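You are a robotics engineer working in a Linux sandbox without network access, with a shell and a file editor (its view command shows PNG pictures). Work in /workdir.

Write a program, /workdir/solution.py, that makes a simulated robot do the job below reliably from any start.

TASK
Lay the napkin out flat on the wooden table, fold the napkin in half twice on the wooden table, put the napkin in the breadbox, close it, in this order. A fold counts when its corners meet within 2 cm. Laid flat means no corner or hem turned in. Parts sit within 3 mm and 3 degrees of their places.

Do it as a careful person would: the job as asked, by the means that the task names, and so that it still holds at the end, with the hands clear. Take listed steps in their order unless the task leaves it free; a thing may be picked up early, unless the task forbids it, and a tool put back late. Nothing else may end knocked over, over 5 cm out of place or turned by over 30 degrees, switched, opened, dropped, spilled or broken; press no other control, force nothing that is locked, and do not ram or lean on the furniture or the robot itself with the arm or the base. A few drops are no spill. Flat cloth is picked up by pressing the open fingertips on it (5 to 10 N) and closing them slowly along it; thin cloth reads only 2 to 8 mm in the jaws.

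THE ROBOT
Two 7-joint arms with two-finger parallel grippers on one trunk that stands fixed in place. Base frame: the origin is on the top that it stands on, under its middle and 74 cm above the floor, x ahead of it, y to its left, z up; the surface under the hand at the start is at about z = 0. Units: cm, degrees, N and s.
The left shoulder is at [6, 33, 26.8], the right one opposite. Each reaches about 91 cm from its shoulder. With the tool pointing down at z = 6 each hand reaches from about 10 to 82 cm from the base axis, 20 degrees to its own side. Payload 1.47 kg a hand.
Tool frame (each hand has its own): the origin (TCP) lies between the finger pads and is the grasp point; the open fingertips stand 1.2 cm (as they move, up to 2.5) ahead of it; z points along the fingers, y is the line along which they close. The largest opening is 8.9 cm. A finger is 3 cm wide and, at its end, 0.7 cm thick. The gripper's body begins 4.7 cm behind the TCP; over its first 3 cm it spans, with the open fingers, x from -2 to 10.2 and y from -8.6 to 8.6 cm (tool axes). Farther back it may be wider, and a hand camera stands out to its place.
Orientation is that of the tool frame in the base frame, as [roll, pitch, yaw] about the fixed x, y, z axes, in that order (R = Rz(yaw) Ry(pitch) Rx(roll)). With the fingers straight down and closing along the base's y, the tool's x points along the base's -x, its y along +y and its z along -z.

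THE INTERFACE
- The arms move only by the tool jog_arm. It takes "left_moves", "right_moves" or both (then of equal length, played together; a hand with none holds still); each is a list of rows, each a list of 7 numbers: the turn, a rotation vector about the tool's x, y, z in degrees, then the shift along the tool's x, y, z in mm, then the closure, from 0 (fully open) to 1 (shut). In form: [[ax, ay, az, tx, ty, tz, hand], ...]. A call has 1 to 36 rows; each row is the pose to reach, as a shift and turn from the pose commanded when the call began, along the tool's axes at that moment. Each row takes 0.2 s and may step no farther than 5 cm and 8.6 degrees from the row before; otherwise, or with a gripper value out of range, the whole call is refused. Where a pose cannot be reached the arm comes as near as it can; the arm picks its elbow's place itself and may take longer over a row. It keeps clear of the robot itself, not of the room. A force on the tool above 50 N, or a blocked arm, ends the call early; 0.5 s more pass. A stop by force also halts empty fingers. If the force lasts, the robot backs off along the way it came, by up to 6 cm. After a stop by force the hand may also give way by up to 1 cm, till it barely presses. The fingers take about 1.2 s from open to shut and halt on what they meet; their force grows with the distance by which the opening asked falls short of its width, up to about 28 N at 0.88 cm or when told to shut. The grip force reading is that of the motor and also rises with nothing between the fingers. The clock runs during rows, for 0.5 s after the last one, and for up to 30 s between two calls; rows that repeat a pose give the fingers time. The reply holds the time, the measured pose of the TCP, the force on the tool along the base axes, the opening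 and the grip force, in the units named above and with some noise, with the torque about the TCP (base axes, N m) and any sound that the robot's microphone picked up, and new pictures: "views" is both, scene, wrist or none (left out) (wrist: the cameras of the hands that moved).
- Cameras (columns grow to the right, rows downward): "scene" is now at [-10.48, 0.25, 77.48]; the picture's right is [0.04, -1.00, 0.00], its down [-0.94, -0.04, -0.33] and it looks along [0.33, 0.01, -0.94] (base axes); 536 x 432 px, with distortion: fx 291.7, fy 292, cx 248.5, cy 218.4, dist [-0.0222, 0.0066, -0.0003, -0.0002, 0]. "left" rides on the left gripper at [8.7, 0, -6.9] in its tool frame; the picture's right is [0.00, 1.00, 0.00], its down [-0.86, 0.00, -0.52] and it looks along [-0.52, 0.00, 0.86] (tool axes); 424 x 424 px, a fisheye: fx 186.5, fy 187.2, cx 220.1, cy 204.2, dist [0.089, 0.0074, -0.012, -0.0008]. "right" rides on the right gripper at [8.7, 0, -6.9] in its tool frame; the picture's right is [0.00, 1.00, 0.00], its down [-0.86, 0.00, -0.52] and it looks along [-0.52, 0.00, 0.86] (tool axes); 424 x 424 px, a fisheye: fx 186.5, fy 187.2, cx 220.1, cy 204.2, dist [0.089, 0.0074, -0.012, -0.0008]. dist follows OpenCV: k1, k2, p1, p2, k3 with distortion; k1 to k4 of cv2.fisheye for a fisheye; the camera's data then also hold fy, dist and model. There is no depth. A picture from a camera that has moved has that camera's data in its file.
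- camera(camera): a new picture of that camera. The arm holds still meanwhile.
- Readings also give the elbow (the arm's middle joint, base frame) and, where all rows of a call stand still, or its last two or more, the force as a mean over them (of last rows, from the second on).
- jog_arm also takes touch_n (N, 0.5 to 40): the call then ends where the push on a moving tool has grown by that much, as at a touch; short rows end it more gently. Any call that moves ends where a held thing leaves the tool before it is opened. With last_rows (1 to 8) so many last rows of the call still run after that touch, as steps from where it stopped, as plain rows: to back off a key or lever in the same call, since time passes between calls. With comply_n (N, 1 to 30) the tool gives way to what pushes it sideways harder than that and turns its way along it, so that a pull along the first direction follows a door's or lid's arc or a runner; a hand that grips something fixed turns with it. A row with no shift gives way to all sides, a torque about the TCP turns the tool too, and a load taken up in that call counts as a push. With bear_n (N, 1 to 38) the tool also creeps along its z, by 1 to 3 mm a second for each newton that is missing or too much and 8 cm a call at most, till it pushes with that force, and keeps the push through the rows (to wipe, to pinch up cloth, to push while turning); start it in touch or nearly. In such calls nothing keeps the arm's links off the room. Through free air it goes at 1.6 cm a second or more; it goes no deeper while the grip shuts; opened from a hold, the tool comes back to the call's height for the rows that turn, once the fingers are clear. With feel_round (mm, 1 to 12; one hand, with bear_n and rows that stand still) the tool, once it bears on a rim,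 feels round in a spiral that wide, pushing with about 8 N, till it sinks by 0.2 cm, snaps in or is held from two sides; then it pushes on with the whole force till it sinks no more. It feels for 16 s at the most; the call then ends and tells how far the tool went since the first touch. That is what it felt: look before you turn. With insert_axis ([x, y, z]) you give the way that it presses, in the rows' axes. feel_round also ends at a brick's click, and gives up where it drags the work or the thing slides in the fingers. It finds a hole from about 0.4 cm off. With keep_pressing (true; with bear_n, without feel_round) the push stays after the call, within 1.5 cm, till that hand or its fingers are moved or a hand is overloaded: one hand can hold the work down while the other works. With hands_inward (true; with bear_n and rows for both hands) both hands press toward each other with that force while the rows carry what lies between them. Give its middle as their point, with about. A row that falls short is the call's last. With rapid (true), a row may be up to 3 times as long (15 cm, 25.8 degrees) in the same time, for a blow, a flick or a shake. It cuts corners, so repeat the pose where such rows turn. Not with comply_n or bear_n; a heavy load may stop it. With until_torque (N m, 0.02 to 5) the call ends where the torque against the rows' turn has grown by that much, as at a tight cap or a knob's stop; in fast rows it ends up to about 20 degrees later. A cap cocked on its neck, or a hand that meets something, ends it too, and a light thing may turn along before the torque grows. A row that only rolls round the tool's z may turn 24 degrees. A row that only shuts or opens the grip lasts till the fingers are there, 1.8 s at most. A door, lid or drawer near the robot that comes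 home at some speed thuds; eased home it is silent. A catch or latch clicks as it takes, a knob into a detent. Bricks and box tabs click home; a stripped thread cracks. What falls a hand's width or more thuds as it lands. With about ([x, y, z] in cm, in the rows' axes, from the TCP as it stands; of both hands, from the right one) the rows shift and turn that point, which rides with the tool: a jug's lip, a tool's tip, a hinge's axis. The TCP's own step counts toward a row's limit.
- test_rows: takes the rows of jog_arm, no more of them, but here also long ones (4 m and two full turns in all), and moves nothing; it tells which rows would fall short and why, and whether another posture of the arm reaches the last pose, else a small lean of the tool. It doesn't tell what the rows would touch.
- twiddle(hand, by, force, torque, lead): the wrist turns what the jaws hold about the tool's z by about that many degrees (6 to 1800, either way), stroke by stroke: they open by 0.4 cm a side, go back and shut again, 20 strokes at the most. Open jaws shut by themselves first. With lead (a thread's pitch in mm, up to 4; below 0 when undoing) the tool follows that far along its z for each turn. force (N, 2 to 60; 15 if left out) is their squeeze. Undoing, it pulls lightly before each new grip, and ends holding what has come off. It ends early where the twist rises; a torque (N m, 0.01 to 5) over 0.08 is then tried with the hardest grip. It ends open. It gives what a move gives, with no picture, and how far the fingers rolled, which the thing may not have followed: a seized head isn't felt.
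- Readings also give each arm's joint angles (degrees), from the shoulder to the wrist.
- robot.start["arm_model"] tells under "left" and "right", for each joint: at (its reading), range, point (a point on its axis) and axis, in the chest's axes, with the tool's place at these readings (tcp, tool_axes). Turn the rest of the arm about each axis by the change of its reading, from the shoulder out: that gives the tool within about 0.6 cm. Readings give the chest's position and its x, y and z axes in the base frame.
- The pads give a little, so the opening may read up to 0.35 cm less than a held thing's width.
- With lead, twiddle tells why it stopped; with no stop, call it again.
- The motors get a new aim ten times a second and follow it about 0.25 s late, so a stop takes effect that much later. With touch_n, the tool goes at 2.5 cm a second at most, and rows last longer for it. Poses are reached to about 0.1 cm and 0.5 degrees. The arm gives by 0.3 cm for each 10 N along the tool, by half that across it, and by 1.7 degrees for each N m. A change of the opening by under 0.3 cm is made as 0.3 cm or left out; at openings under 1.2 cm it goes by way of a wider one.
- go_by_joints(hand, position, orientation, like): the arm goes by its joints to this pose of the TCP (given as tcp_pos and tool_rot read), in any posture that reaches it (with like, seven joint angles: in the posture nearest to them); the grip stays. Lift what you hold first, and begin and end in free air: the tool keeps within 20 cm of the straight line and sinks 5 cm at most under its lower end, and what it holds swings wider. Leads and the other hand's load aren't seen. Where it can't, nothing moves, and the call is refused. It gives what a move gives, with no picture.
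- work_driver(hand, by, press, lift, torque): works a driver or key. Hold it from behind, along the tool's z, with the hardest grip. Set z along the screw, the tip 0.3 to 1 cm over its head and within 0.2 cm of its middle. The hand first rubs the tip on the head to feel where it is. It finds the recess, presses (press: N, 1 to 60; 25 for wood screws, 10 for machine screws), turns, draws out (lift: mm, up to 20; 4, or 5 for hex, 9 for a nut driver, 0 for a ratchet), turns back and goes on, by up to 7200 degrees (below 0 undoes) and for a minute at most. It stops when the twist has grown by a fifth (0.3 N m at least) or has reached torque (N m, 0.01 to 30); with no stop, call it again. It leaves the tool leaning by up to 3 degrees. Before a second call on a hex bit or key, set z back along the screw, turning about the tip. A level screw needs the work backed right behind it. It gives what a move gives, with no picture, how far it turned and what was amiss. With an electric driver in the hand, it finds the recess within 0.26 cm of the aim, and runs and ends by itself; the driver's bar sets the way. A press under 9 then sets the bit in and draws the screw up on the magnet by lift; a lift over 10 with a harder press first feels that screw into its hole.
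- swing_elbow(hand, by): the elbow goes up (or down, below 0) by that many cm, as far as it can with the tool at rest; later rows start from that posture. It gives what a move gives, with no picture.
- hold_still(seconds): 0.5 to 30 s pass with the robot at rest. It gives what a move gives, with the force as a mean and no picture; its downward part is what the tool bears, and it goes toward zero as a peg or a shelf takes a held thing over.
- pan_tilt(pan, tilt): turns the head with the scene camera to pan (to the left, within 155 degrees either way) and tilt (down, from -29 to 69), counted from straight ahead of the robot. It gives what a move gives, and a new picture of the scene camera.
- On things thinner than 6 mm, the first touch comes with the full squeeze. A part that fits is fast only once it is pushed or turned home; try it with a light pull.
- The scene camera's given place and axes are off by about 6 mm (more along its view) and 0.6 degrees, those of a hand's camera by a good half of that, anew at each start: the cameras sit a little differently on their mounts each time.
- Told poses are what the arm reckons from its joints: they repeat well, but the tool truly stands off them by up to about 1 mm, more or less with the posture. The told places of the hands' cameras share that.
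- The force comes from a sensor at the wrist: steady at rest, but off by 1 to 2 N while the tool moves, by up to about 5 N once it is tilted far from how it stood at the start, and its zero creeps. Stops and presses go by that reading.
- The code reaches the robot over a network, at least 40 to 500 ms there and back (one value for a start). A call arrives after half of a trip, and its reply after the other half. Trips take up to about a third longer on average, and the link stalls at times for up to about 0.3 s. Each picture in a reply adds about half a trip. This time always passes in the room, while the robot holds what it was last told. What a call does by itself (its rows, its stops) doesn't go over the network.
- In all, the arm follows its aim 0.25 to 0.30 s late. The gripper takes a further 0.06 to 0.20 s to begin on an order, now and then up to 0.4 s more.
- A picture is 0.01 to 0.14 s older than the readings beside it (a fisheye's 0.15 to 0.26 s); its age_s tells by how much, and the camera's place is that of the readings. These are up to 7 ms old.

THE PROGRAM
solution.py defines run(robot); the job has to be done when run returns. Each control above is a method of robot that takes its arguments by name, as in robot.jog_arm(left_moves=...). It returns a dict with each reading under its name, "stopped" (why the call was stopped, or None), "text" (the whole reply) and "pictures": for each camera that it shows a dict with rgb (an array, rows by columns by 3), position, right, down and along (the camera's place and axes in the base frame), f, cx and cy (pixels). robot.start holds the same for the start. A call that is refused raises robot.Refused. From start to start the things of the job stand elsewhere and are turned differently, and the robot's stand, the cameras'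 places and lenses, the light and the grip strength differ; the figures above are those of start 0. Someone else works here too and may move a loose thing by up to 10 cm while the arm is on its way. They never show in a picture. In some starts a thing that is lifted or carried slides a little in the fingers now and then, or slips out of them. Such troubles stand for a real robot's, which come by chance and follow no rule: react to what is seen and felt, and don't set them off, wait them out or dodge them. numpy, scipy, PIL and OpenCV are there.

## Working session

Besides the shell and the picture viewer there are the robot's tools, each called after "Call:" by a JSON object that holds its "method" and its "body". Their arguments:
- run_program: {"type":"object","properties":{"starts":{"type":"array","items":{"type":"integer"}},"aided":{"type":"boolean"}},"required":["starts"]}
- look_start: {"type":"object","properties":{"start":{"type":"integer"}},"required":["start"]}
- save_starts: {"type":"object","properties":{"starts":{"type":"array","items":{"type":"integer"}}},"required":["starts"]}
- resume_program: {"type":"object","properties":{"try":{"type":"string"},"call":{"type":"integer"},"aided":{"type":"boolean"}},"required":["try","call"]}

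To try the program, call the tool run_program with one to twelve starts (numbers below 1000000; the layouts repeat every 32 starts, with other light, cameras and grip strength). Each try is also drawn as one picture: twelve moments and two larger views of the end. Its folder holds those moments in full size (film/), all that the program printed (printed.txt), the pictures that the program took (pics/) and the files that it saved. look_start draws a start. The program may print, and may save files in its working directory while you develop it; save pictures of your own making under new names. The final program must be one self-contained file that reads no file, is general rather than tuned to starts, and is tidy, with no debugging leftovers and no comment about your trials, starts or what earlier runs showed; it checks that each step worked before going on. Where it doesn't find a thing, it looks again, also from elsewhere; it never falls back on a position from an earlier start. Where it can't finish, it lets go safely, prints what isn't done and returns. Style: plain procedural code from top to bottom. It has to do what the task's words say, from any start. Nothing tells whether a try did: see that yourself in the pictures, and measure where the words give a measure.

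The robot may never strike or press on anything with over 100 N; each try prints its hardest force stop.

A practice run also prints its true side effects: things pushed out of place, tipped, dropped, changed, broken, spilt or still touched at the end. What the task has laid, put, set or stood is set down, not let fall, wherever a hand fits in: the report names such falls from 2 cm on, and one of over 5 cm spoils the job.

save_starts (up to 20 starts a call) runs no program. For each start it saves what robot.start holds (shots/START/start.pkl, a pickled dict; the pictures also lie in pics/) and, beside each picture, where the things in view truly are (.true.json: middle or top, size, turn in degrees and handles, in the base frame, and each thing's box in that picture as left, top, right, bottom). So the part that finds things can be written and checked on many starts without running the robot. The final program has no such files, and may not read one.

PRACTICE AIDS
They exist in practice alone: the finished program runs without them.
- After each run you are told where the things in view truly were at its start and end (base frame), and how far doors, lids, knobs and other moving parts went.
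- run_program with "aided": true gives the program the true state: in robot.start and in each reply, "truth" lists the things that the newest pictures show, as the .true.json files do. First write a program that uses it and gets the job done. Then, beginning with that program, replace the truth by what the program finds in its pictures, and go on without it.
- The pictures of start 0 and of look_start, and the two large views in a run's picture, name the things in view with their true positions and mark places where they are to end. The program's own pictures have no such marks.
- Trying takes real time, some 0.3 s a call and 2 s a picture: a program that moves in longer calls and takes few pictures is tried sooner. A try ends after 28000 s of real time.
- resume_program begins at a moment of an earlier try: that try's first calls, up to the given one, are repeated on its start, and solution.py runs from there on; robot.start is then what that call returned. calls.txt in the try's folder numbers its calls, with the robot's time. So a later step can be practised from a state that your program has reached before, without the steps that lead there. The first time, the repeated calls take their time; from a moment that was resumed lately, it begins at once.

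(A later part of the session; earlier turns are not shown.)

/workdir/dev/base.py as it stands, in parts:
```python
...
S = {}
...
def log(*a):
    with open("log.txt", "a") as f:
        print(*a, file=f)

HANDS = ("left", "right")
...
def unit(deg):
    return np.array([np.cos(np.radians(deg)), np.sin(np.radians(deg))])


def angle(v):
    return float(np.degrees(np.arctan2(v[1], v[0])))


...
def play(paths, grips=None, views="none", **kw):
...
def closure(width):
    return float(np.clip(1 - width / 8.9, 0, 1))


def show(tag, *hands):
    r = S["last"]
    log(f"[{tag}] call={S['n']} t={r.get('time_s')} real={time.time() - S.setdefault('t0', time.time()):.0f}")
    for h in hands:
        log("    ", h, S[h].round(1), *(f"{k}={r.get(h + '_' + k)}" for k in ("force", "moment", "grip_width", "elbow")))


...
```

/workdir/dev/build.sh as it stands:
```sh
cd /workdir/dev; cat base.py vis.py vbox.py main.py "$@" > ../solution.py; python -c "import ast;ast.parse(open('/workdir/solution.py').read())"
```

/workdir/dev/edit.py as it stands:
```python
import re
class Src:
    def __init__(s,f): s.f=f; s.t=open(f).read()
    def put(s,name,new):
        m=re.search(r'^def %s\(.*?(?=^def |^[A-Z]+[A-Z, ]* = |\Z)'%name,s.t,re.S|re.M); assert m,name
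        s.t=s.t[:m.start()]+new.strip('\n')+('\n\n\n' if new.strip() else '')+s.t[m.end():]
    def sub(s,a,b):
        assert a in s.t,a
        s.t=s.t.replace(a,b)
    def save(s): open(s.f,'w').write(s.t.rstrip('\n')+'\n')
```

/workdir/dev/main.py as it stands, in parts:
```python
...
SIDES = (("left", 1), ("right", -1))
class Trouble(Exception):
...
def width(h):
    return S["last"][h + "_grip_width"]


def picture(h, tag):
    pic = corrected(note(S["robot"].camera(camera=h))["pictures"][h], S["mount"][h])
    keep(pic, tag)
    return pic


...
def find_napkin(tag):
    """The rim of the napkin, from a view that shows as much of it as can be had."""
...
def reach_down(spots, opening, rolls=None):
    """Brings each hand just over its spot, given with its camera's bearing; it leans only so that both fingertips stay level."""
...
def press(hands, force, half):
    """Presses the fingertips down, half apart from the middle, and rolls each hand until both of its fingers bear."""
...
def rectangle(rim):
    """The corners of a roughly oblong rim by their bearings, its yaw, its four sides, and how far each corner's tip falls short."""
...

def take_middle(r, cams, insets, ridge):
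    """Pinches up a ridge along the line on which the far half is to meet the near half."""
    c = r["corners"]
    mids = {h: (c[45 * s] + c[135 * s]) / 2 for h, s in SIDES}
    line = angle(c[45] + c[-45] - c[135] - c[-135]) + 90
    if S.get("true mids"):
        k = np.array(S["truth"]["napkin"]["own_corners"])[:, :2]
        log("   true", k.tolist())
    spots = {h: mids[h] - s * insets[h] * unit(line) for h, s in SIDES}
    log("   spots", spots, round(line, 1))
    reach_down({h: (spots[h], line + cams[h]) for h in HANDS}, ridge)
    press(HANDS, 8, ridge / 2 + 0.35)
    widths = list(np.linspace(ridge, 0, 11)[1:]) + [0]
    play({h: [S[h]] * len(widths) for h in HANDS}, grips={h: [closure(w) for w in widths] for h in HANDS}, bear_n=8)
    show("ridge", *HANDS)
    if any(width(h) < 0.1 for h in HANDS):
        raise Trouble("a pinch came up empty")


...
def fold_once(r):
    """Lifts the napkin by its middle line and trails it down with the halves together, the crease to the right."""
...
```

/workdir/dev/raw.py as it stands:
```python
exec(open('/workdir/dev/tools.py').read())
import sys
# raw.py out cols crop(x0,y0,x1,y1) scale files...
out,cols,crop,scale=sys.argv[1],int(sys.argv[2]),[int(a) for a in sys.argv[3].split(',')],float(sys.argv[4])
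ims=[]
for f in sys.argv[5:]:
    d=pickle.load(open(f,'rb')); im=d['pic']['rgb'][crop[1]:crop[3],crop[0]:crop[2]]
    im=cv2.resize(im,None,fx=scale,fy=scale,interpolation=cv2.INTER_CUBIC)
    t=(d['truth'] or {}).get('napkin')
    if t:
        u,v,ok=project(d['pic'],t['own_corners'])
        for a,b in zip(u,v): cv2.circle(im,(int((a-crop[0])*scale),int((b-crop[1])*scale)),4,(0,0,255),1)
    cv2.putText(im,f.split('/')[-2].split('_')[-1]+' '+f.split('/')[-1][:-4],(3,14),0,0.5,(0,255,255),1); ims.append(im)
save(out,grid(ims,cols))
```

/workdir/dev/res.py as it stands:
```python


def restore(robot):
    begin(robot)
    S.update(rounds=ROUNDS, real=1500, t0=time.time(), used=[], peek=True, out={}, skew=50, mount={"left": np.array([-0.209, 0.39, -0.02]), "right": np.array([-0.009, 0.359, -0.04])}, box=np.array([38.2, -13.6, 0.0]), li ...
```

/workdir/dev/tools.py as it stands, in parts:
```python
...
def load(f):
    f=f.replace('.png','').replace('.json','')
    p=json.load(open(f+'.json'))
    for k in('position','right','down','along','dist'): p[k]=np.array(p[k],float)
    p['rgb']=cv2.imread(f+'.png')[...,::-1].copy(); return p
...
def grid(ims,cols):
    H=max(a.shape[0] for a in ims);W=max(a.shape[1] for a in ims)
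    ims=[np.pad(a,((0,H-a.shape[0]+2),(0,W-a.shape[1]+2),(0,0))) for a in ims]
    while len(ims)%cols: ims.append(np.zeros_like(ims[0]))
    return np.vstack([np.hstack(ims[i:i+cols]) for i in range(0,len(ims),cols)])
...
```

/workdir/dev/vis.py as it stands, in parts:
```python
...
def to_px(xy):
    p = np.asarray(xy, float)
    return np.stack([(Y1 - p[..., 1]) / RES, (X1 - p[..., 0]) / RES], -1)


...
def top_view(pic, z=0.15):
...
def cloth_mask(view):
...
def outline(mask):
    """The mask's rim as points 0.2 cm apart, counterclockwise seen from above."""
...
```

```bash
cd /workdir; cut -c1-210 runs/036_start0/log.txt | sed 's/elbow.*//'; ls runs/036_start0/*.pkl | xargs -n1 basename | paste -sd' '
```

```text
[u01] call=2 t=419.7 real=6
     napkin [[19.6, 14.7, 0.1], [19.8, 48.8, 0.1], [54.1, 49.3, 0.1], [53.5, 15.6, 0.3]] 1.0 0.7 apart [33.7 33.9 34.1 34.3 47.3 48.9]
   rect {45: [53.8, 48.9], 135: [19.6, 49.3], -135: [19.6, 15.2], -45: [53.5, 15.2]} yaw 0 sides [34.2 34.1 33.9 33.7] short [ 0.5  0.7 -0.2  0.6] area 1155 dent 0.5
   true [[19.6, 14.7], [19.8, 48.8], [54.1, 49.3], [53.5, 15.6]]
   spots {'left': array([36.68893173, 47.51002697]), 'right': array([36.56876577, 16.79908734])} 89.6
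     press left 0.54 z 2.39 right 0.37 z 2.39
     press left -0.10 z 2.38 right -0.02 z 2.39
[ridge] call=9 t=441.1 real=74
     left [36.9 47.7  2.6 89.1 -0.1 -0.4] force=[0.2, -0.2, 7.1] moment=[0.0, -0.12, 0.0] grip_width=0.2 
     right [36.6 17.1  2.6 89.8  0.3 -0.6] force=[-0.7, 0.4, 7.6] moment=[0.0, -0.01, 0.0] grip_width=0.2 
     napkin [[22.3, 14.7, 0.1], [22.3, 49.0, 0.1], [51.8, 50.0, 0.1], [51.6, 15.8, 0.2]] 0.85 2.0 apart [29.3 29.5 34.2 34.3 44.3 46. ]
     tail Ap left corner 1 [14.7 15. ] width 0.2
     tail Ap right corner 0 [14.5 15. ] width 0.2
   SHORT right 0.7106288728815641 [21.  29.4 20.   0.3  0.  -3.4] [21.  29.3 19.3  0.6  0.1 -2.9] ["left joints allow a turn about the tool's z of: [180.0, -170.0]", "right joints allow a turn about the tool's 
[hang] call=12 t=446.8 real=112
     left [51.7 29.4 19.5  0.   0.7  0.1] force=[-0.3, 0.6, -0.7] moment=[-0.08, -0.06, 0.04] grip_width=0.2 
     right [21.  29.3 19.3  0.6  0.1 -2.9] force=[0.0, -0.3, -0.2] moment=[0.05, -0.05, 0.03] grip_width=0.2 
     napkin [[18.1, 32.4, 2.8], [51.8, 29.1, 1.2], [53.4, 29.0, 1.1], [19.5, 28.8, 1.7]] 0.09 18.4 apart [ 1.6  4.  32.3 33.9 33.9 35.5]
     tail Ah left corner 1 [15.8 16. ] width 0.2
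     tail Ah right corner 0 [14.6 15.2] width 0.2
[down] call=14 t=451.9 real=148
     left [ 51.8   6.4   3.7  -0.2  -0.1 -16.1] force=[-0.7, 0.6, -0.6] moment=[-0.09, -0.13, -0.02] grip_width=0.2 
     right [ 20.9   6.4   3.7  -0.1  -0.1 -15.9] force=[-0.3, 0.0, -0.2] moment=[0.03, -0.1, -0.02] grip_width=0.2 
     napkin [[17.6, 21.2, 0.1], [51.8, 22.7, 0.1], [53.2, 22.7, 0.1], [18.8, 21.6, 0.1]] 0.49 2.7 apart [ 1.3  1.4 33.  34.2 34.4 35.6]
     tail Ad left corner 1 [15.7 15.7] width 0.2
     tail Ad right corner 0 [14.5 14.7] width 0.2
[Aend] call=20 t=460.3 real=178
     napkin [[17.6, 21.2, 0.1], [51.8, 22.8, 0.1], [53.2, 22.7, 0.1], [18.9, 21.6, 0.1]] 0.5 1.1 apart [ 1.4  1.4 32.9 34.2 34.3 35.6]
   rect {45: [52.5, 23.0], 135: [17.8, 22.0], -135: [18.4, 5.0], -45: [52.9, 6.0]} yaw 2 sides [34.7 17.  34.5 17. ] short [0.7 0.6 0.7 0.3] area 585 dent 0.9
   true [[17.6, 21.2], [51.8, 22.8], [53.2, 22.7], [18.9, 21.6]]
   spots {'left': array([35.23099761, 20.46760874]), 'right': array([35.61009981,  6.79187438])} 91.6
     press left 0.43 z 2.20 right -0.19 z 1.98
[ridge] call=26 t=482.4 real=297
     left [35.6 20.3  2.8 91.6 -0.8  7.7] force=[-0.1, -0.4, 6.3] moment=[-0.01, -0.14, 0.04] grip_width=0.28 
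     right [ 35.7   7.1   2.6 -88.4  -0.4  -0.8] force=[0.0, -0.5, 8.1] moment=[0.02, -0.04, 0.0] grip_width=0.76 
     napkin [[21.4, 22.0, 0.1], [49.4, 22.4, 0.1], [51.2, 22.1, 0.1], [21.4, 21.5, 0.1]] 0.43 3.1 apart [ 0.5  1.8 28.  28.  29.8 29.8]
     tail Bp left corner 1 [14.  14.3] width 0.28
     tail Bp right corner 3 [20.3 20.5] width 0.76
   SHORT left 0.6503245782870166 [57.4 19.1 20.  90.9 -0.1  9. ] [57.2 19.1 19.4 91.1  0.1  9.2] ["left joints allow a turn about the tool's z of: [320.0, -70.0]", "right joints allow a turn about the tool's z 
   SHORT right 0.6288292349387627 [ 57.4   5.7  20.  -89.1   0.    0. ] [ 57.3   5.6  19.4 -89.3   0.2   0.6] ["left joints allow a turn about the tool's z of: [320.0, -70.0]", "right joints allow a turn about 
[hang] call=29 t=488.3 real=356
     left [57.2 19.1 19.4 91.1  0.1  9.2] force=[-1.2, 0.4, -0.6] moment=[-0.06, -0.18, 0.06] grip_width=0.28 
     right [ 57.3   5.6  19.4 -89.3   0.2   0.6] force=[-0.2, -0.2, -0.2] moment=[0.04, -0.05, 0.0] grip_width=0.28 
     napkin [[56.4, 21.5, 2.7], [57.5, 20.7, 3.1], [57.7, 20.0, 0.7], [56.6, 19.3, 1.3]] 0.05 19.6 apart [1.4 1.4 2.5 2.5 2.6 2.8]
     tail Bh left corner 1 [14.  14.5] width 0.28
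     tail Bh right corner 1 [20.5 20.8] width 0.28
[down] call=31 t=495.5 real=424
     left [ 34.2  19.1   4.   90.8 -21.9   9. ] force=[-0.8, 0.8, -0.4] moment=[-0.07, -0.13, -0.02] grip_width=0.28 
     right [ 34.3   5.7   3.9 -88.9 -21.8  -0. ] force=[-0.4, -0.1, -0.5] moment=[0.01, -0.1, -0.01] grip_width=0.28 
     napkin [[48.3, 21.9, 0.1], [48.7, 21.2, 0.4], [50.6, 20.7, 0.2], [49.9, 20.2, 0.1]] 0.24 4.2 apart [0.9 0.9 1.6 2.  2.3 2.6]
     tail Bd left corner 0 [13.6 13.8] width 0.28
     tail Bd right corner 1 [20.5 20.6] width 0.28
[Bend] call=38 t=507.0 real=470
     napkin [[48.3, 21.9, 0.1], [48.7, 21.2, 0.4], [50.7, 20.7, 0.2], [49.9, 20.2, 0.1]] 0.26 1.9 apart [0.9 0.9 1.6 2.1 2.3 2.7]
   rect {45: [50.2, 21.5], 135: [31.5, 21.7], -135: [31.7, 4.5], -45: [49.7, 4.2]} yaw -1 sides [18.7 17.2 18.  17.3] short [1.  0.  0.2 0.2] area 316 dent 0.8
     press right -0.81 z 2.58
     press right -0.91 z 2.55
     press right -0.86 z 2.50
     press right -0.41 z 2.48
[pinch] call=48 t=526.5 real=555
     right [ 35.2  13.3   2.7 -90.6  -2.7  -0.5] force=[-2.1, -0.2, 7.6] moment=[0.02, -0.06, -0.01] grip_width=0.31 
     napkin [[48.8, 21.9, 0.1], [49.2, 21.1, 0.4], [51.2, 20.6, 0.2], [50.4, 20.2, 0.1]] 0.24 2.2 apart [0.9 0.9 1.5 2.1 2.3 2.7]
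     tail Cp right corner 1 [15.9 15.9] width 0.31
     napkin [[52.5, -8.8, 3.2], [54.7, -8.9, 5.5], [55.0, -8.9, 3.1], [53.5, -9.0, 3.5]] 0.08 22.0 apart [1.1 1.6 2.3 2.4 2.5 3.2]
     tail Ch right corner 1 [15.6 17.4] width 0.28
[down] call=52 t=537.2 real=659
     right [ 32.3 -13.7   4.4 -89.9  -0.   -0. ] force=[0.0, -0.3, -0.2] moment=[0.06, -0.06, -0.02] grip_width=0.28 
     napkin [[48.7, -7.1, 0.7], [45.5, -6.0, 1.3], [48.5, -6.2, 2.0], [48.2, -6.9, 0.7]] 0.23 3.7 apart [0.5 1.5 1.6 2.9 3.1 3.4]
     tail Cd right corner 1 [15.3 17.3] width 0.28
     napkin [[48.7, -7.1, 0.7], [45.5, -6.0, 1.3], [48.5, -6.2, 2.0], [48.2, -6.9, 0.7]] 0.25 3.1 apart [0.5 1.5 1.6 2.9 3.1 3.4]
     true breadbox [38.3, -14.0, 2.5] 90.0 0 [0.0, 5.0]
     true breadbox lid [39.2, 66.9, 2.1] 90.0 0 [0.0, 4.2]
   rect {45: [48.8, -6.1], 135: [30.8, -4.4], -135: [29.4, -21.8], -45: [47.0, -23.8]} yaw -5 sides [18.1 17.4 17.8 17.7] short [0.4 0.4 0.7 1. ] area 312 dent 0.6
k002_u01.pkl k010_Apl.pkl k011_Apr.pkl k013_Ahl.pkl k015_Adl.pkl k020_Aend.pkl k027_Bpl.pkl k028_Bpr.pkl k030_Bhl.pkl k032_Bdl.pkl k038_Bend.pkl k049_Cpr.pkl k051_Chr.pkl k053_Cdr.pkl k058_stowed.pkl
```

```bash
cd /workdir; sed -n '/^def corners_now/,$p' runs/028_start0/solution.py; cut -c1-170 runs/028_start0/log.txt | grep -v "^     \(left\|right\) \[" | head -50; sed -n '/^def run/,$p' runs/020_start0/solution.py | tail -32;  cut -c1-170 runs/020_start0/log.txt | head -40
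```

```text
def corners_now():
    picture("left", "t")
    k = np.array(nap()["own_corners"])
    near, far = k[k[:, 0] < 35], k[k[:, 0] > 35]
    return np.array([near[:, 0].min(), near[:, 1].min()]), np.array([far[:, 0].max(), far[:, 1].min()])


def run(robot):
    restore(robot, M0,[38.1,-13.9,0],[38.9,58,0],54.4)
    S["close"] = True
    for skew, opening in ((28, 4.5), (0, 4.5), (15, 4.5), (-28, 4.5), (0, 5.1), (28, 4.0), (45, 4.5)):
        try:
            near, far = corners_now()
            log("=== trial", skew, opening)
            outs = {"right": 180 + skew, "left": -skew}
            across = 2.2 + (opening * np.sin(np.radians(-skew)) if skew < 0 else 0)
            outer = {"right": near + [1.6, across], "left": far + [-1.9, across]}
            pinch({h: (outer[h] - unit(outs[h]) * opening, outs[h], outs[h] + (90 if h == "right" else -90)) for h in HANDS}, opening)
            picture("right", "p"); nap()
            q = {h: S[h].copy() for h in HANDS}
            move({h: shifted(h, dz=6) for h in HANDS}, 2.5)
            show("up", *HANDS); picture("right", "u"); nap()
            move({h: off(q[h], [0, 0], 0.4) for h in HANDS}, 2.5)
            unpinch(outs, opening)
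        except Trouble as e:
            log("TROUBLE", e)
            recover()
    corners_now()
     napkin [[17.7, 8.5, 0.1], [50.2, 10.4, 0.2], [51.4, 9.1, 0.1], [17.9, 8.4, 0.1]] 0.51 0.9 apart [ 0.2  1.8 32.4 32.6 33.5 33.7]
=== trial 28 4.5
[pinch] call=6 t=224.2 real=-0
     napkin [[21.4, 10.5, 0.9], [47.2, 11.9, 0.1], [47.8, 9.1, 0.9], [21.3, 10.0, 0.4]] 0.46 2.4 apart [ 0.7  3.  25.9 26.  26.4 26.5]
[up] call=8 t=226.0 real=17
     napkin [[23.5, 10.3, 3.1], [46.1, 11.8, 4.3], [45.2, 8.4, 3.1], [23.5, 11.2, 2.6]] 0.41 7.9 apart [ 1.   3.7 21.8 21.9 22.7 22.7]
     napkin [[18.6, 7.8, 0.1], [50.8, 9.8, 0.5], [50.8, 8.5, 0.2], [21.6, 10.7, 0.1]] 0.46 2.0 apart [ 1.3  4.2 29.2 29.3 32.2 32.3]
=== trial 0 4.5
[pinch] call=19 t=244.9 real=103
     napkin [[23.0, 7.8, 0.4], [47.2, 9.5, 1.2], [47.4, 8.1, 0.1], [22.8, 11.9, 0.1]] 0.43 2.5 apart [ 1.8  4.1 24.3 24.4 24.5 24.9]
[up] call=21 t=246.7 real=119
     napkin [[23.6, 7.8, 4.5], [45.6, 9.6, 3.2], [49.0, 7.7, 0.2], [24.1, 12.4, 3.4]] 0.41 7.8 apart [ 4.8  4.9 21.7 22.1 25.5 25.8]
     napkin [[19.0, 8.6, 0.1], [49.3, 10.9, 0.3], [50.2, 7.7, 0.2], [22.5, 12.2, 0.1]] 0.44 3.4 apart [ 3.3  5.  26.8 28.1 30.4 31.2]
=== trial 15 4.5
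[pinch] call=32 t=264.6 real=208
     napkin [[22.3, 10.1, 0.9], [46.2, 11.6, 0.1], [46.2, 8.1, 0.7], [23.5, 13.6, 0.0]] 0.4 3.4 apart [ 3.6  3.8 22.8 23.4 24.  24. ]
[up] call=34 t=266.4 real=224
     napkin [[22.9, 9.6, 4.2], [45.4, 11.9, 4.6], [44.8, 8.5, 2.5], [24.6, 13.1, 3.3]] 0.37 8.5 apart [ 4.   4.  20.7 20.9 22.  22.6]
     napkin [[18.7, 9.3, 0.1], [50.0, 10.6, 0.4], [49.4, 8.4, 0.1], [23.1, 12.9, 0.1]] 0.43 3.7 apart [ 2.3  5.7 26.7 27.  30.7 31.3]
=== trial -28 4.5
[pinch] call=46 t=292.5 real=324
     napkin [[20.3, 9.9, 0.1], [46.9, 10.0, 1.3], [48.3, 8.8, 0.6], [23.0, 12.7, 0.0]] 0.37 3.0 apart [ 2.   3.9 24.1 25.6 26.6 28. ]
[up] call=48 t=294.4 real=339
     napkin [[20.7, 8.8, 4.6], [46.9, 9.8, 5.0], [47.0, 8.5, 3.5], [23.2, 12.1, 5.2]] 0.32 8.3 apart [ 2.   4.2 23.8 24.1 26.2 26.3]
     napkin [[19.3, 8.0, 0.1], [50.6, 11.0, 0.6], [49.1, 8.6, 0.1], [23.1, 12.5, 0.1]] 0.4 3.3 apart [ 2.9  5.9 26.3 27.5 29.8 31.4]
=== trial 0 5.1
[pinch] call=60 t=319.3 real=433
     napkin [[24.4, 8.0, 0.1], [45.9, 10.7, 1.0], [45.4, 8.6, 0.0], [23.8, 13.5, 0.2]] 0.35 3.6 apart [ 2.4  5.5 21.  21.7 22.1 22.3]
[up] call=62 t=321.8 real=454
     napkin [[24.9, 7.5, 5.0], [45.9, 11.0, 4.7], [45.0, 8.8, 4.7], [24.0, 13.1, 4.8]] 0.31 8.9 apart [ 2.4  5.7 20.1 21.3 21.4 22. ]
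     napkin [[22.1, 7.8, 0.1], [50.4, 10.9, 0.8], [50.1, 8.7, 0.1], [23.3, 14.2, 0.7]] 0.37 4.3 apart [ 2.3  6.5 27.3 27.4 28.  28.5]
=== trial 28 4.0
[pinch] call=73 t=340.7 real=539
     napkin [[25.0, 10.4, 0.1], [47.7, 12.2, 1.1], [47.8, 9.8, 0.1], [25.3, 14.9, 0.4]] 0.33 3.8 apart [ 2.6  4.5 22.6 22.8 22.8 23.1]
[up] call=75 t=343.1 real=557
     napkin [[26.2, 10.9, 3.3], [47.9, 12.2, 5.0], [46.5, 9.1, 4.8], [25.4, 14.7, 6.0]] 0.29 9.3 apart [ 3.4  4.7 20.4 21.8 21.9 22.7]
     napkin [[21.4, 8.6, 0.1], [51.0, 10.3, 0.8], [50.3, 9.5, 0.1], [25.4, 14.6, 0.1]] 0.36 4.2 apart [ 1.3  7.2 25.4 26.  28.9 29.7]
=== trial 45 4.5
[pinch] call=86 t=361.3 real=644
     napkin [[25.7, 10.1, 0.5], [48.5, 13.9, 1.1], [48.4, 13.6, 0.3], [25.6, 15.4, 0.0]] 0.32 3.2 apart [ 0.9  5.3 22.9 23.  23.  23.1]
[up] call=88 t=363.4 real=667
     napkin [[26.6, 9.8, 5.0], [48.2, 14.4, 6.5], [48.1, 14.1, 5.7], [25.3, 13.9, 3.2]] 0.3 8.7 apart [ 0.9  4.7 21.9 22.1 22.9 23.1]
     napkin [[22.3, 6.9, 1.0], [50.9, 11.0, 0.8], [50.2, 11.1, 0.1], [24.7, 14.5, 0.1]] 0.38 2.8 apart [ 1.   8.  25.7 26.4 28.2 28.9]


def mid_fold_1(r):
    c, yaw = r["corners"], r["yaw"]
    near, far = (c[135] + c[-135]) / 2, (c[45] + c[-45]) / 2
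    ridge({"right": near + 1.8 * unit(yaw), "left": far - 1.8 * unit(yaw)}, yaw + 90, {"right": yaw, "left": yaw})
    hang_and_lay(np.array([span()[0][0], zone()[0] + 25]), -90, 0)
    return rectangle(outline(cloth_mask(look("half", [37, zone()[0] + 17], 22))))


def mid_fold_2(r, opening=5.0, force=7):
    c, yaw = r["corners"], r["yaw"]
    right, left = (c[-45] + c[-135]) / 2, (c[45] + c[135]) / 2
    ridge({"right": right + 1.8 * unit(yaw + 90), "left": left - 1.8 * unit(yaw + 90)}, yaw, {"right": yaw - 90, "left": yaw + 90}, opening, force)
    hang_and_lay(np.array([30, span()[0][1]]), 0, 90)
    return rectangle(outline(cloth_mask(look("quarter", [37, zone()[0] + 17], 18))))
def run(robot):
    restore(robot, M0, [38.1, -13.9, 0], [38.9, 58, 0], 54.4)
    h = "left"
    variants = [(35.5, 7.5, 0, 0, 10, 1.8, 7), (44, 7.5, 0, 0, 10, 1.8, 7), (28.4, 7.5, 0, 0, 10, 1.8, 7), (39.8, 7.5, 0, 0, 10, 1.8, 7), (32.1, 7.5, 0, 0, 10, 1.8, 7), (46.5, 7.5, 0, 0, 10, 1.8, 7),
                (36.0, 8.6, 0, 0, 10, 1.8, 7), (43.3, 8.6, 0, 0, 10, 1.8, 7), (29.5, 8.6, 0, 0, 10, 1.8, 7), (38.5, 6.3, 0, 0, 10, 1.8, 7), (33.3, 6.3, 0, 0, 10, 1.8, 7), (45.2, 6.3, 0, 0, 10, 1.8, 7)]
    go(h, P([35.5, 20], 9, 90), 0.3)
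    for i, (x, opening, skew, asym, n, inset, force) in enumerate(variants):
        q = P([x, 22.1 - inset - (x - 35) * 0.05], 2.8, 90 + skew)
        move({h: [at(q, 5.5), q]}, 2.5, grips={h: closure(opening)})
        widths = [opening] * 4 + list(np.linspace(opening, 0, n + 1)[1:]) + [0]
        play({h: [off(S[h], unit(skew) * asym * (opening - w)) + [0, 0, 0, 0.3 * (k % 2), 0, 0] for k, w in enumerate(widths)]}, grips={h: [closure(w) for w in widths]}, bear_n=force)
        log("variant", variants[i], "width", width(h), S["last"]["left_force"])
        picture(h, f"v{i}"); nap()
        widths = [0] * 1 + list(np.linspace(0, opening + 0.3, 7)[1:])
        play({h: [off(S[h], -unit(skew) * asym * w) + [0, 0, 0, 0.3 * (k % 2), 0, 0] for k, w in enumerate(widths)]}, grips={h: [closure(w) for w in widths]}, bear_n=5)
        move({h: shifted(h, dz=3)})
variant (35.5, 7.5, 0, 0, 10, 1.8, 7) width 1.15 [-1.1, -1.1, 6.3]
     napkin [[21.9, 23.5, 0.5], [49.6, 23.5, 0.1], [49.4, 24.6, 0.1], [23.0, 24.3, 0.3]] 0.43 3.1 apart [ 1.1  1.4 26.4 26.6 27.5 27.7]
variant (44, 7.5, 0, 0, 10, 1.8, 7) width 1.01 [-0.9, 0.0, 6.1]
     napkin [[20.3, 22.4, 0.4], [48.2, 22.8, 0.1], [47.9, 24.1, 0.1], [21.3, 23.3, 0.3]] 0.42 3.6 apart [ 1.3  1.3 26.6 26.9 27.7 27.9]
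variant (28.4, 7.5, 0, 0, 10, 1.8, 7) width 0.36 [-0.2, 0.3, 7.7]
     napkin [[24.4, 23.2, 1.3], [50.6, 23.2, 0.1], [50.4, 24.6, 0.1], [24.8, 23.1, 1.2]] 0.42 2.9 apart [ 0.4  1.4 25.7 25.8 26.1 26.2]
variant (39.8, 7.5, 0, 0, 10, 1.8, 7) width 0.73 [0.0, -0.7, 6.5]
     napkin [[24.2, 24.8, 0.6], [49.1, 24.1, 0.1], [46.1, 26.3, 0.1], [25.7, 25.6, 0.4]] 0.39 3.5 apart [ 1.7  3.7 20.4 22.  23.4 24.9]
variant (32.1, 7.5, 0, 0, 10, 1.8, 7) width 0.36 [-0.6, -0.2, 7.6]
     napkin [[27.3, 24.3, 0.8], [50.5, 24.0, 0.1], [49.3, 26.2, 0.1], [28.9, 24.9, 1.1]] 0.37 3.5 apart [ 1.7  2.5 20.5 21.6 22.1 23.2]
variant (46.5, 7.5, 0, 0, 10, 1.8, 7) width 0.31 [-0.3, -0.2, 6.8]
     napkin [[24.9, 24.7, 0.5], [48.6, 23.6, 0.1], [47.8, 24.8, 0.2], [26.6, 25.6, 0.8]] 0.38 2.8 apart [ 1.4  1.9 21.2 22.1 22.9 23.7]
variant (36.0, 8.6, 0, 0, 10, 1.8, 7) width 0.56 [0.1, -0.6, 6.3]
     napkin [[28.0, 25.8, 0.8], [48.1, 25.3, 0.1], [46.4, 27.4, 0.4], [29.7, 26.2, 0.7]] 0.38 3.6 apart [ 1.7  2.7 16.7 18.4 18.5 20.1]
variant (43.3, 8.6, 0, 0, 10, 1.8, 7) width 0.59 [-0.8, 0.3, 6.9]
     napkin [[25.4, 25.4, 0.8], [46.5, 23.9, 0.6], [46.1, 25.9, 0.6], [26.8, 26.1, 0.6]] 0.36 3.0 apart [ 1.6  2.  19.3 19.8 20.7 21.2]
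variant (29.5, 8.6, 0, 0, 10, 1.8, 7) width 1.09 [-0.2, 0.7, 8.5]
     napkin [[27.2, 23.8, 1.3], [48.3, 24.6, 0.1], [46.4, 26.9, 0.1], [28.2, 23.3, 2.1]] 0.35 3.5 apart [ 1.4  3.  18.7 19.5 20.2 21.1]
variant (38.5, 6.3, 0, 0, 10, 1.8, 7) width 0.31 [-0.8, -0.1, 8.6]
     napkin [[27.6, 25.9, 0.6], [48.0, 25.5, 0.1], [45.4, 28.0, 0.1], [28.8, 26.0, 1.5]] 0.38 4.6 apart [ 1.5  3.6 16.8 17.9 19.3 20.4]
variant (33.3, 6.3, 0, 0, 10, 1.8, 7) width 0.28 [0.0, -0.7, 7.0]
     napkin [[28.3, 26.0, 1.2], [48.1, 25.2, 0.1], [46.6, 27.6, 0.1], [30.2, 26.0, 1.2]] 0.37 3.0 apart [ 1.9  2.8 16.5 18.  18.4 19.8]
variant (45.2, 6.3, 0, 0, 10, 1.8, 7) width 0.95 [0.1, 0.3, 8.5]
     napkin [[24.4, 25.4, 0.7], [47.9, 24.3, 0.1], [47.7, 26.3, 0.1], [26.3, 26.2, 0.3]] 0.37 3.5 apart [ 2.   2.1 21.4 21.7 23.3 23.5]
```

```bash
cd /workdir; python dev/raw.py /tmp/a.png 4 50,60,390,340 1.1 runs/036_start0/k{020,027,028,030,032,038,053,058}*.pkl
```

```text
(no output)
```

View /tmp/a.png

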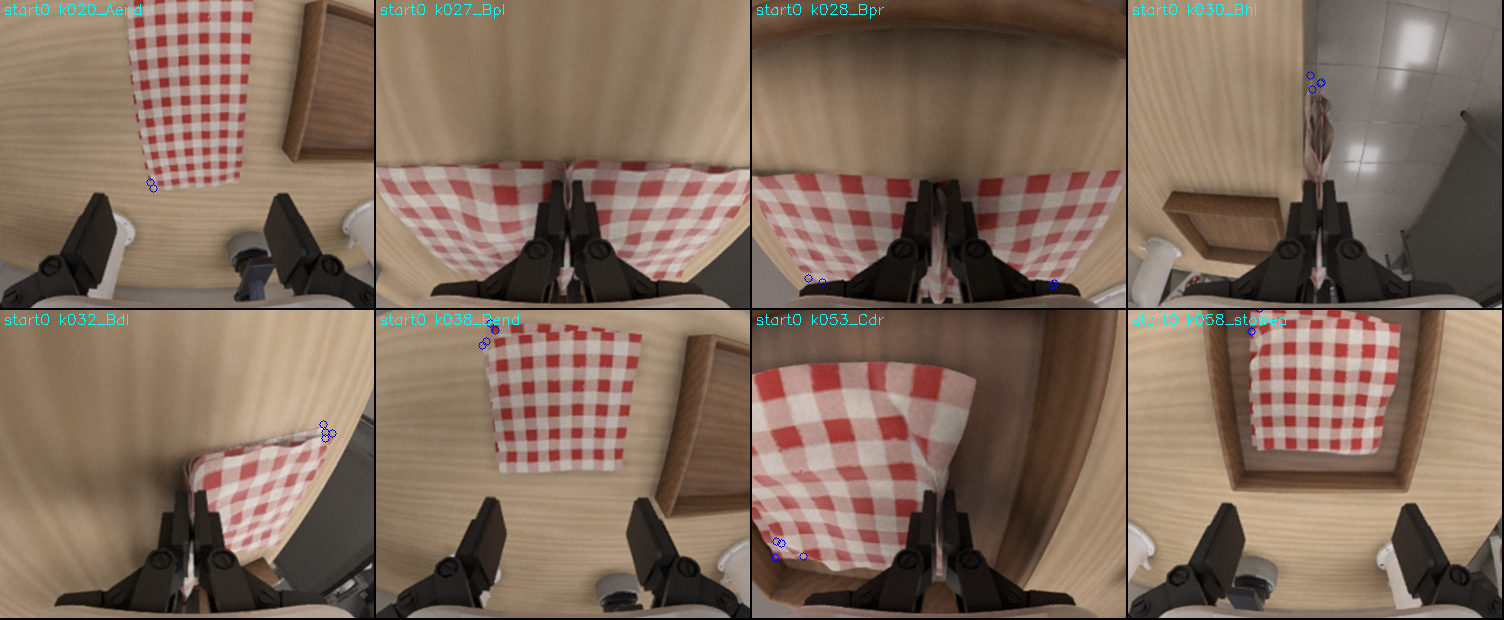

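```bash
cd /workdir/dev; cat > /tmp/ed.py <<'EOF'
from edit import Src
s=Src('main.py')
s.put('take_middle','''def over_middle(r, cams, insets, ridge):
    """Presses the open fingers astride the line on which the far half is to meet the near half."""
    c = r["corners"]
    line = angle(c[45] + c[-45] - c[135] - c[-135]) + 90
    centre = np.mean(list(c.values()), 0)
    spots = {h: centre + unit(line) * (((c[45 * s] + c[135 * s]) / 2 - centre) @ unit(line) - s * insets[h]) for h, s in SIDES}
    log("   spots", spots, round(line, 1))
    reach_down({h: (spots[h], line + cams[h]) for h in HANDS}, ridge)
    press(HANDS, 8, ridge / 2 + 0.35)


def close_on(ridge, rows=10, force=8):
    widths = list(np.linspace(ridge, 0, rows + 1)[1:]) + [0] * max(1, 7 - rows)
    play({h: [S[h]] * len(widths) for h in HANDS}, grips={h: [closure(w) for w in widths] for h in HANDS}, bear_n=force)
    show("ridge", *HANDS)


def take_middle(r, cams, insets, ridge):
    over_middle(r, cams, insets, ridge)
    close_on(ridge)
    if any(width(h) < 0.1 for h in HANDS):
        raise Trouble("a pinch came up empty")
''')
s.save()
EOF
PYTHONPATH=. python /tmp/ed.py
cat > r5.py <<'EOF'


def true_corners(r):
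    k = np.array(S["truth"]["napkin"]["own_corners"])[:, :2]
    r["corners"] = {o: k[np.argmax(k @ unit(o))] for o in r["corners"]}
    return r


def lengths(tag):
    picture("left", tag)
    k = np.array(S["truth"]["napkin"]["own_corners"])
    log("  LEN", tag, "01:", round(k[1, 0] - k[0, 0], 1), "32:", round(k[2, 0] - k[3, 0], 1), k.tolist(), width("left"), width("right"))


def run(robot):
    restore(robot)
    try:
        r = true_corners(rectangle(find_napkin("u01")["rim"]))
        S["peek"] = False
        r = fold_once(r)
        ridge = 6.4
        over_middle(r, {"left": 0, "right": 180}, {"left": 2.0, "right": 1.3}, ridge)
        lengths("o")
        for rows, force in ((1, 8), (10, 8), (30, 8), (10, 18), (10, 4)):
            log("=== rows", rows, "force", force)
            if force != 8:
                play({h: [S[h]] * 5 for h in HANDS}, bear_n=force)
            close_on(ridge, rows, force)
            lengths("c")
            widths = list(np.linspace(0, ridge, 9)[1:]) + [ridge]
            play({h: [S[h]] * len(widths) for h in HANDS}, grips={h: [closure(w) for w in widths] for h in HANDS}, bear_n=8)
            lengths("o")
    except Trouble as e:
        log("   TROUBLE:", e)
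EOF
sh build.sh res.py r5.py
```

```text
(no output)
```

Call:
{"method": "resume_program", "body": {"try": "035_start0", "call": 185, "aided": true}}

```text
start 0: the program ran to its end; ended at 656 s after 43 calls; force stops 0; side effects: napkin is still touched; picture: runs/037_start0/film.png
truly, at the start (base frame, cm): napkin middle [7.6, 58.5, 1.8], its own corners [[5.6, 62.8, 0.1], [13.8, 66.0, 1.2], [14.9, 55.0, 0.4], [-1.5, 51.3, 0.1]], 27% lying open; wooden table top [15.3, 16.0, 0.0], turned -90.0 degrees; breadbox inside top [38.3, -14.0, 0.6], turned 90.0 degrees; breadbox lid middle [39.3, 58.0, 2.1], turned 90.0 degrees; breadbox middle [38.3, -14.0, 2.5], turned 90.0 degrees
truly, at the end (base frame, cm): napkin middle [36.9, 12.8, 0.3], its own corners [[22.0, 21.4, 0.1], [53.3, 19.0, 0.2], [53.5, 20.6, 0.1], [21.2, 20.2, 0.1]], 45% lying open; wooden table top [15.3, 16.0, 0.0], turned -90.0 degrees; breadbox inside top [38.3, -14.0, 0.6], turned 90.0 degrees; breadbox lid middle [39.2, 66.9, 2.1], turned 90.0 degrees; breadbox middle [38.3, -14.0, 2.5], turned 90.0 degrees
```

```bash
cd /workdir; cut -c1-190 runs/037_start0/log.txt | sed 's/elbow.*//' | grep -v SHORT
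```

```text
[u01] call=2 t=419.6 real=4
     napkin [[19.6, 14.7, 0.1], [19.8, 48.8, 0.1], [54.1, 49.3, 0.1], [53.5, 15.6, 0.3]] 1.0 0.7 apart [33.7 33.9 34.1 34.3 47.3 48.9]
   rect {45: [53.7, 48.9], 135: [19.6, 49.4], -135: [19.6, 15.2], -45: [53.5, 15.2]} yaw 0 sides [34.1 34.2 33.9 33.7] short [ 0.5  0.7 -0.2  0.6] area 1155 dent 0.5
   spots {'left': array([36.43512125, 47.43909356]), 'right': array([37.06487875, 16.76090644])} 91.2
     press left 0.25 z 2.38 right 0.34 z 2.40
[ridge] call=8 t=440.0 real=59
     left [36.6 47.5  2.6 91.4 -0.1 -0.1] force=[-0.9, 0.0, 7.5] moment=[0.01, -0.05, 0.01] grip_width=1.01 
     right [37.3 17.   2.6 91.2  0.1 -0.3] force=[0.2, -0.9, 7.9] moment=[0.03, -0.06, 0.01] grip_width=0.2 
[hang] call=9 t=445.2 real=89
     left [51.4 29.4 19.6  0.   0.4 -0. ] force=[-2.1, 0.6, -1.0] moment=[-0.1, 0.0, 0.04] grip_width=0.25 
     right [20.9 29.4 19.3 -0.2 -0.3 -3.1] force=[1.9, -0.3, -0.4] moment=[0.04, -0.07, 0.02] grip_width=0.2 
[down] call=10 t=449.6 real=123
     left [ 51.7   6.3   3.8   0.1  -0.2 -15.6] force=[-3.9, 0.9, -0.4] moment=[-0.08, -0.07, -0.01] grip_width=0.25 
     right [ 21.    6.3   3.8  -0.1  -0.  -15.8] force=[2.7, -0.2, -0.2] moment=[0.05, -0.18, -0.03] grip_width=0.2 
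[Aend] call=15 t=457.6 real=148
     napkin [[19.5, 21.9, 0.1], [53.7, 20.1, 0.1], [52.6, 22.1, 0.1], [18.4, 20.4, 0.1]] 0.5 1.5 apart [ 1.9  2.3 33.1 34.2 34.2 35.3]
   rect {45: [53.5, 21.8], 135: [18.2, 21.8], -135: [18.4, 4.8], -45: [53.3, 4.8]} yaw 0 sides [35.3 17.  34.9 17. ] short [ 1.3  0.9 -0.   0.7] area 588 dent 1.0
   spots {'left': array([35.85234693, 19.77630476]), 'right': array([35.8431134 ,  6.10000047])} 90.0
     press left 0.33 z 2.34 right -0.29 z 2.14
  LEN o 01: 34.2 32: 34.2 [[19.5, 21.9, 0.1], [53.7, 20.1, 0.1], [52.6, 22.1, 0.1], [18.4, 20.4, 0.1]] 6.47 6.47
=== rows 1 force 8
[ridge] call=22 t=473.6 real=203
     left [36.  19.6  2.9 89.8 -0.2  8.1] force=[-0.8, -0.2, 3.0] moment=[-0.01, -0.07, 0.04] grip_width=1.04 
     right [ 36.1   6.3   2.7 -89.8  -0.2  -0.5] force=[-0.2, 0.8, 7.8] moment=[0.12, -0.05, 0.0] grip_width=0.28 
  LEN c 01: 29.1 32: 29.8 [[22.3, 21.6, 0.1], [51.4, 19.3, 0.1], [50.9, 21.3, 0.1], [21.1, 20.2, 0.2]] 1.04 0.28
  LEN o 01: 32.4 32: 32.8 [[20.9, 21.4, 0.1], [53.3, 19.3, 0.1], [52.7, 21.3, 0.1], [19.9, 20.0, 0.1]] 6.52 6.47
=== rows 10 force 8
[ridge] call=26 t=486.2 real=285
     left [36.  19.6  2.8 89.7 -0.4  8. ] force=[-2.3, -0.2, 7.2] moment=[0.07, 0.05, 0.07] grip_width=1.04 
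     right [ 36.1   6.3   2.6 -89.7  -0.4  -0.2] force=[0.8, -0.5, 7.1] moment=[0.07, -0.04, -0.01] grip_width=0.25 
  LEN c 01: 28.0 32: 29.0 [[23.2, 21.6, 0.1], [51.2, 19.5, 0.1], [51.1, 21.2, 0.1], [22.1, 20.3, 0.1]] 1.04 0.25
  LEN o 01: 31.9 32: 32.7 [[21.1, 21.4, 0.1], [53.0, 19.5, 0.1], [52.8, 21.3, 0.1], [20.1, 20.0, 0.1]] 6.52 6.47
=== rows 30 force 8
[ridge] call=30 t=519.1 real=523
     left [36.  19.6  2.8 89.7 -0.4  7.8] force=[-2.6, 0.0, 9.8] moment=[0.1, -0.07, 0.05] grip_width=1.09 
     right [ 36.1   6.3   2.6 -89.8  -0.2  -0.2] force=[-0.2, -1.5, 10.3] moment=[0.04, -0.04, -0.01] grip_width=0.25 
  LEN c 01: 28.2 32: 29.3 [[22.9, 21.5, 0.1], [51.1, 19.5, 0.1], [51.1, 21.2, 0.1], [21.8, 20.2, 0.1]] 1.09 0.25
  LEN o 01: 31.8 32: 32.8 [[21.2, 21.3, 0.1], [53.0, 19.5, 0.1], [53.0, 21.2, 0.1], [20.2, 20.0, 0.1]] 6.47 6.47
=== rows 10 force 18
[ridge] call=35 t=577.9 real=907
     left [36.1 19.  -1.1 89.5 -0.   8. ] force=[-3.7, 1.9, 18.5] moment=[0.08, 0.05, 0.01] grip_width=7.45 
     right [ 36.1   6.4  -1.3 -89.6  -0.1  -0.7] force=[-2.2, -1.8, 18.2] moment=[0.05, 0.27, 0.02] grip_width=7.45 
  LEN c 01: 27.7 32: 29.1 [[23.2, 22.2, 0.1], [50.9, 19.4, 0.2], [51.2, 21.0, 0.1], [22.1, 21.1, 0.2]] 7.45 7.45
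  LEN o 01: 27.7 32: 29.0 [[23.2, 22.2, 0.1], [50.9, 19.4, 0.2], [51.1, 21.0, 0.1], [22.1, 21.1, 0.2]] 7.31 7.39
=== rows 10 force 4
[ridge] call=40 t=645.7 real=1348
     left [35.9 19.6  2.9 90.  -0.2  8.2] force=[-0.9, 0.8, 4.8] moment=[-0.02, -0.06, 0.01] grip_width=0.95 
     right [ 35.9   6.1   2.7 -89.8  -0.3   0.1] force=[-0.2, -0.4, 3.6] moment=[0.11, -0.03, -0.02] grip_width=0.25 
  LEN c 01: 29.3 32: 30.6 [[22.3, 21.5, 0.1], [51.6, 18.7, 0.2], [51.9, 20.3, 0.1], [21.3, 20.2, 0.2]] 0.95 0.25
  LEN o 01: 31.3 32: 32.3 [[22.0, 21.4, 0.1], [53.3, 19.0, 0.2], [53.5, 20.6, 0.1], [21.2, 20.2, 0.1]] 6.47 6.47
```

```bash
cd /workdir; cat dev/tools.py; cat > dev/flatv.py <<'EOF'
exec(open('/workdir/dev/tools.py').read())
import sys
ims=[]
for f in sys.argv[2:]:
    d=pickle.load(open(f,'rb')); S.update(d.get('S',{})); v=top_view(d['pic'],0.1); m=cloth_mask(v); o=outline(m); c=(o.max(0)+o.min(0))/2
    k=d['truth']['napkin']['own_corners']
    a=to_px(c+20).astype(int); sc=3.6
    im=cv2.resize(np.clip(v['rgb'],0,255).astype(np.uint8)[a[1]:a[1]+200,a[0]:a[0]+200],None,fx=sc,fy=sc,interpolation=cv2.INTER_CUBIC)
    px=lambda p:tuple(((to_px(p)-a+0.5)*sc-0.5).round().astype(int).tolist())
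    for p in o[::2]: cv2.circle(im,px(p),0,(0,0,0),-1)
    for i in range(4): cv2.line(im,px(k[i][:2]),px(k[i-1][:2]),(0,0,255),1)
    ims.append(im)
save(sys.argv[1],grid(ims,2))
EOF
python dev/flatv.py /tmp/a.png runs/036_start0/k002_u01.pkl $(ls runs/035_start5/k*_u08.pkl | tail -1)
```

```text
import json,pickle,glob,os
exec(open('/workdir/dev/base.py').read()); exec(open('/workdir/dev/vis.py').read()); exec(open('/workdir/dev/vbox.py').read())
def load(f):
    f=f.replace('.png','').replace('.json','')
    p=json.load(open(f+'.json'))
    for k in('position','right','down','along','dist'): p[k]=np.array(p[k],float)
    p['rgb']=cv2.imread(f+'.png')[...,::-1].copy(); return p
def save(f,im): cv2.imwrite(f,np.ascontiguousarray(im[...,::-1]) if im.ndim==3 else im)
def grid(ims,cols):
    H=max(a.shape[0] for a in ims);W=max(a.shape[1] for a in ims)
    ims=[np.pad(a,((0,H-a.shape[0]+2),(0,W-a.shape[1]+2),(0,0))) for a in ims]
    while len(ims)%cols: ims.append(np.zeros_like(ims[0]))
    return np.vstack([np.hstack(ims[i:i+cols]) for i in range(0,len(ims),cols)])
def draw(view,mask,pts=(),pad=6,scale=2,centre=None,half=None,label=''):
    im=np.clip(view['rgb'],0,255).astype(np.uint8); im[~view['ok']]//=3
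    o=outline(mask)
    if centre is None:
        if len(o)==0: return np.zeros((50,50,3),np.uint8)
        centre=(o.max(0)+o.min(0))/2; half=half or (o.max(0)-o.min(0)).max()/2+pad
    a=to_px(np.array(centre)+half).astype(int).clip(0); b=to_px(np.array(centre)-half).astype(int)
    im=cv2.resize(im[a[1]:b[1],a[0]:b[0]],None,fx=scale,fy=scale,interpolation=cv2.INTER_CUBIC)
    f=lambda p:tuple(((to_px(p)-a+0.5)*scale-0.5).round().astype(int).tolist())
    for p in o[::2]: cv2.circle(im,f(p),0,(0,255,0),-1)
    for p,txt,col in pts:
        cv2.circle(im,f(p),4,col,1); cv2.putText(im,txt,tuple(np.add(f(p),(5,-3)).tolist()),0,0.45,col,1)
    cv2.putText(im,label,(3,14),0,0.5,(0,255,255),1)
    return im
```

View /tmp/a.png

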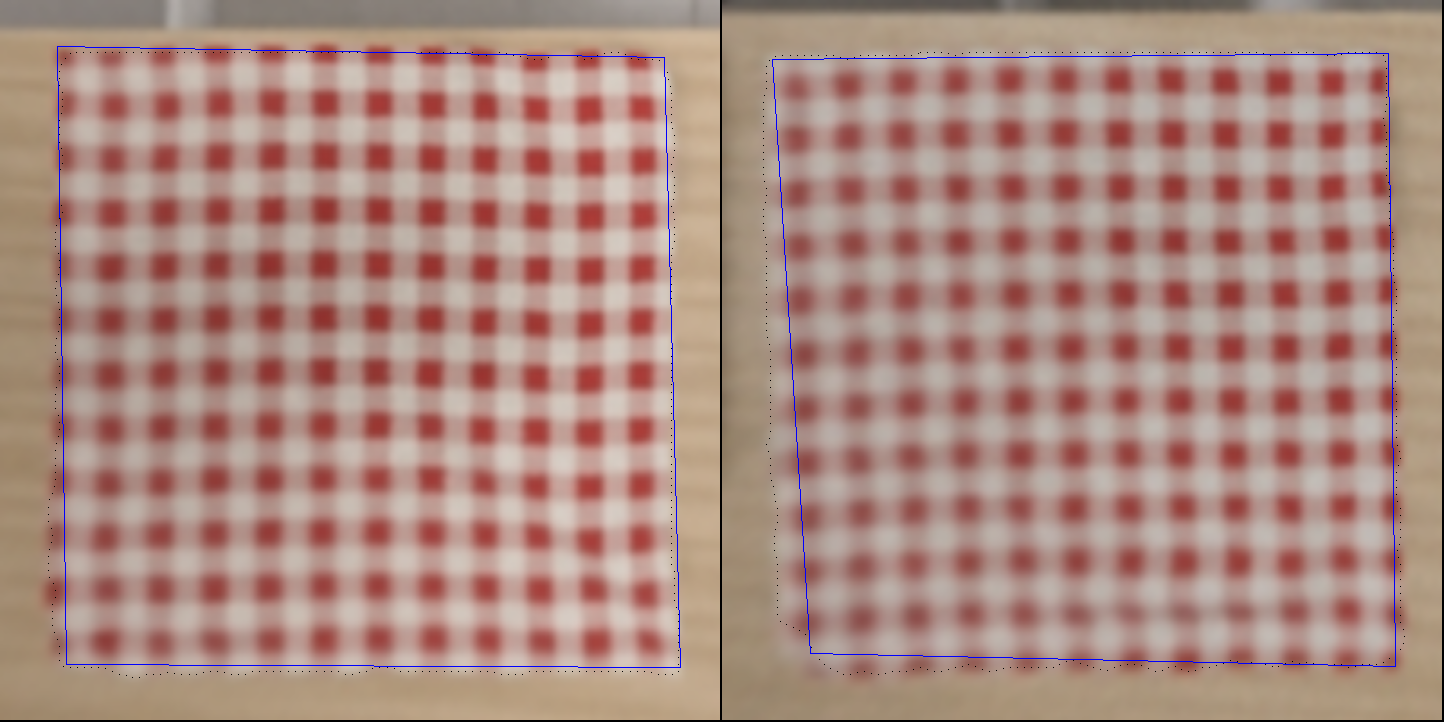

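```bash
cd /workdir; python dev/raw.py /tmp/a.png 4 165,170,275,300 3.3 runs/036_start0/k{027,028,030,032}*.pkl $(ls runs/037_start0/k*_c.pkl | sed -n '1p;3p') $(ls runs/037_start0/k*_o.pkl | sed -n '2p') $(ls runs/037_start0/k*_c.pkl | sed -n '4p')
```

```text
(no output)
```

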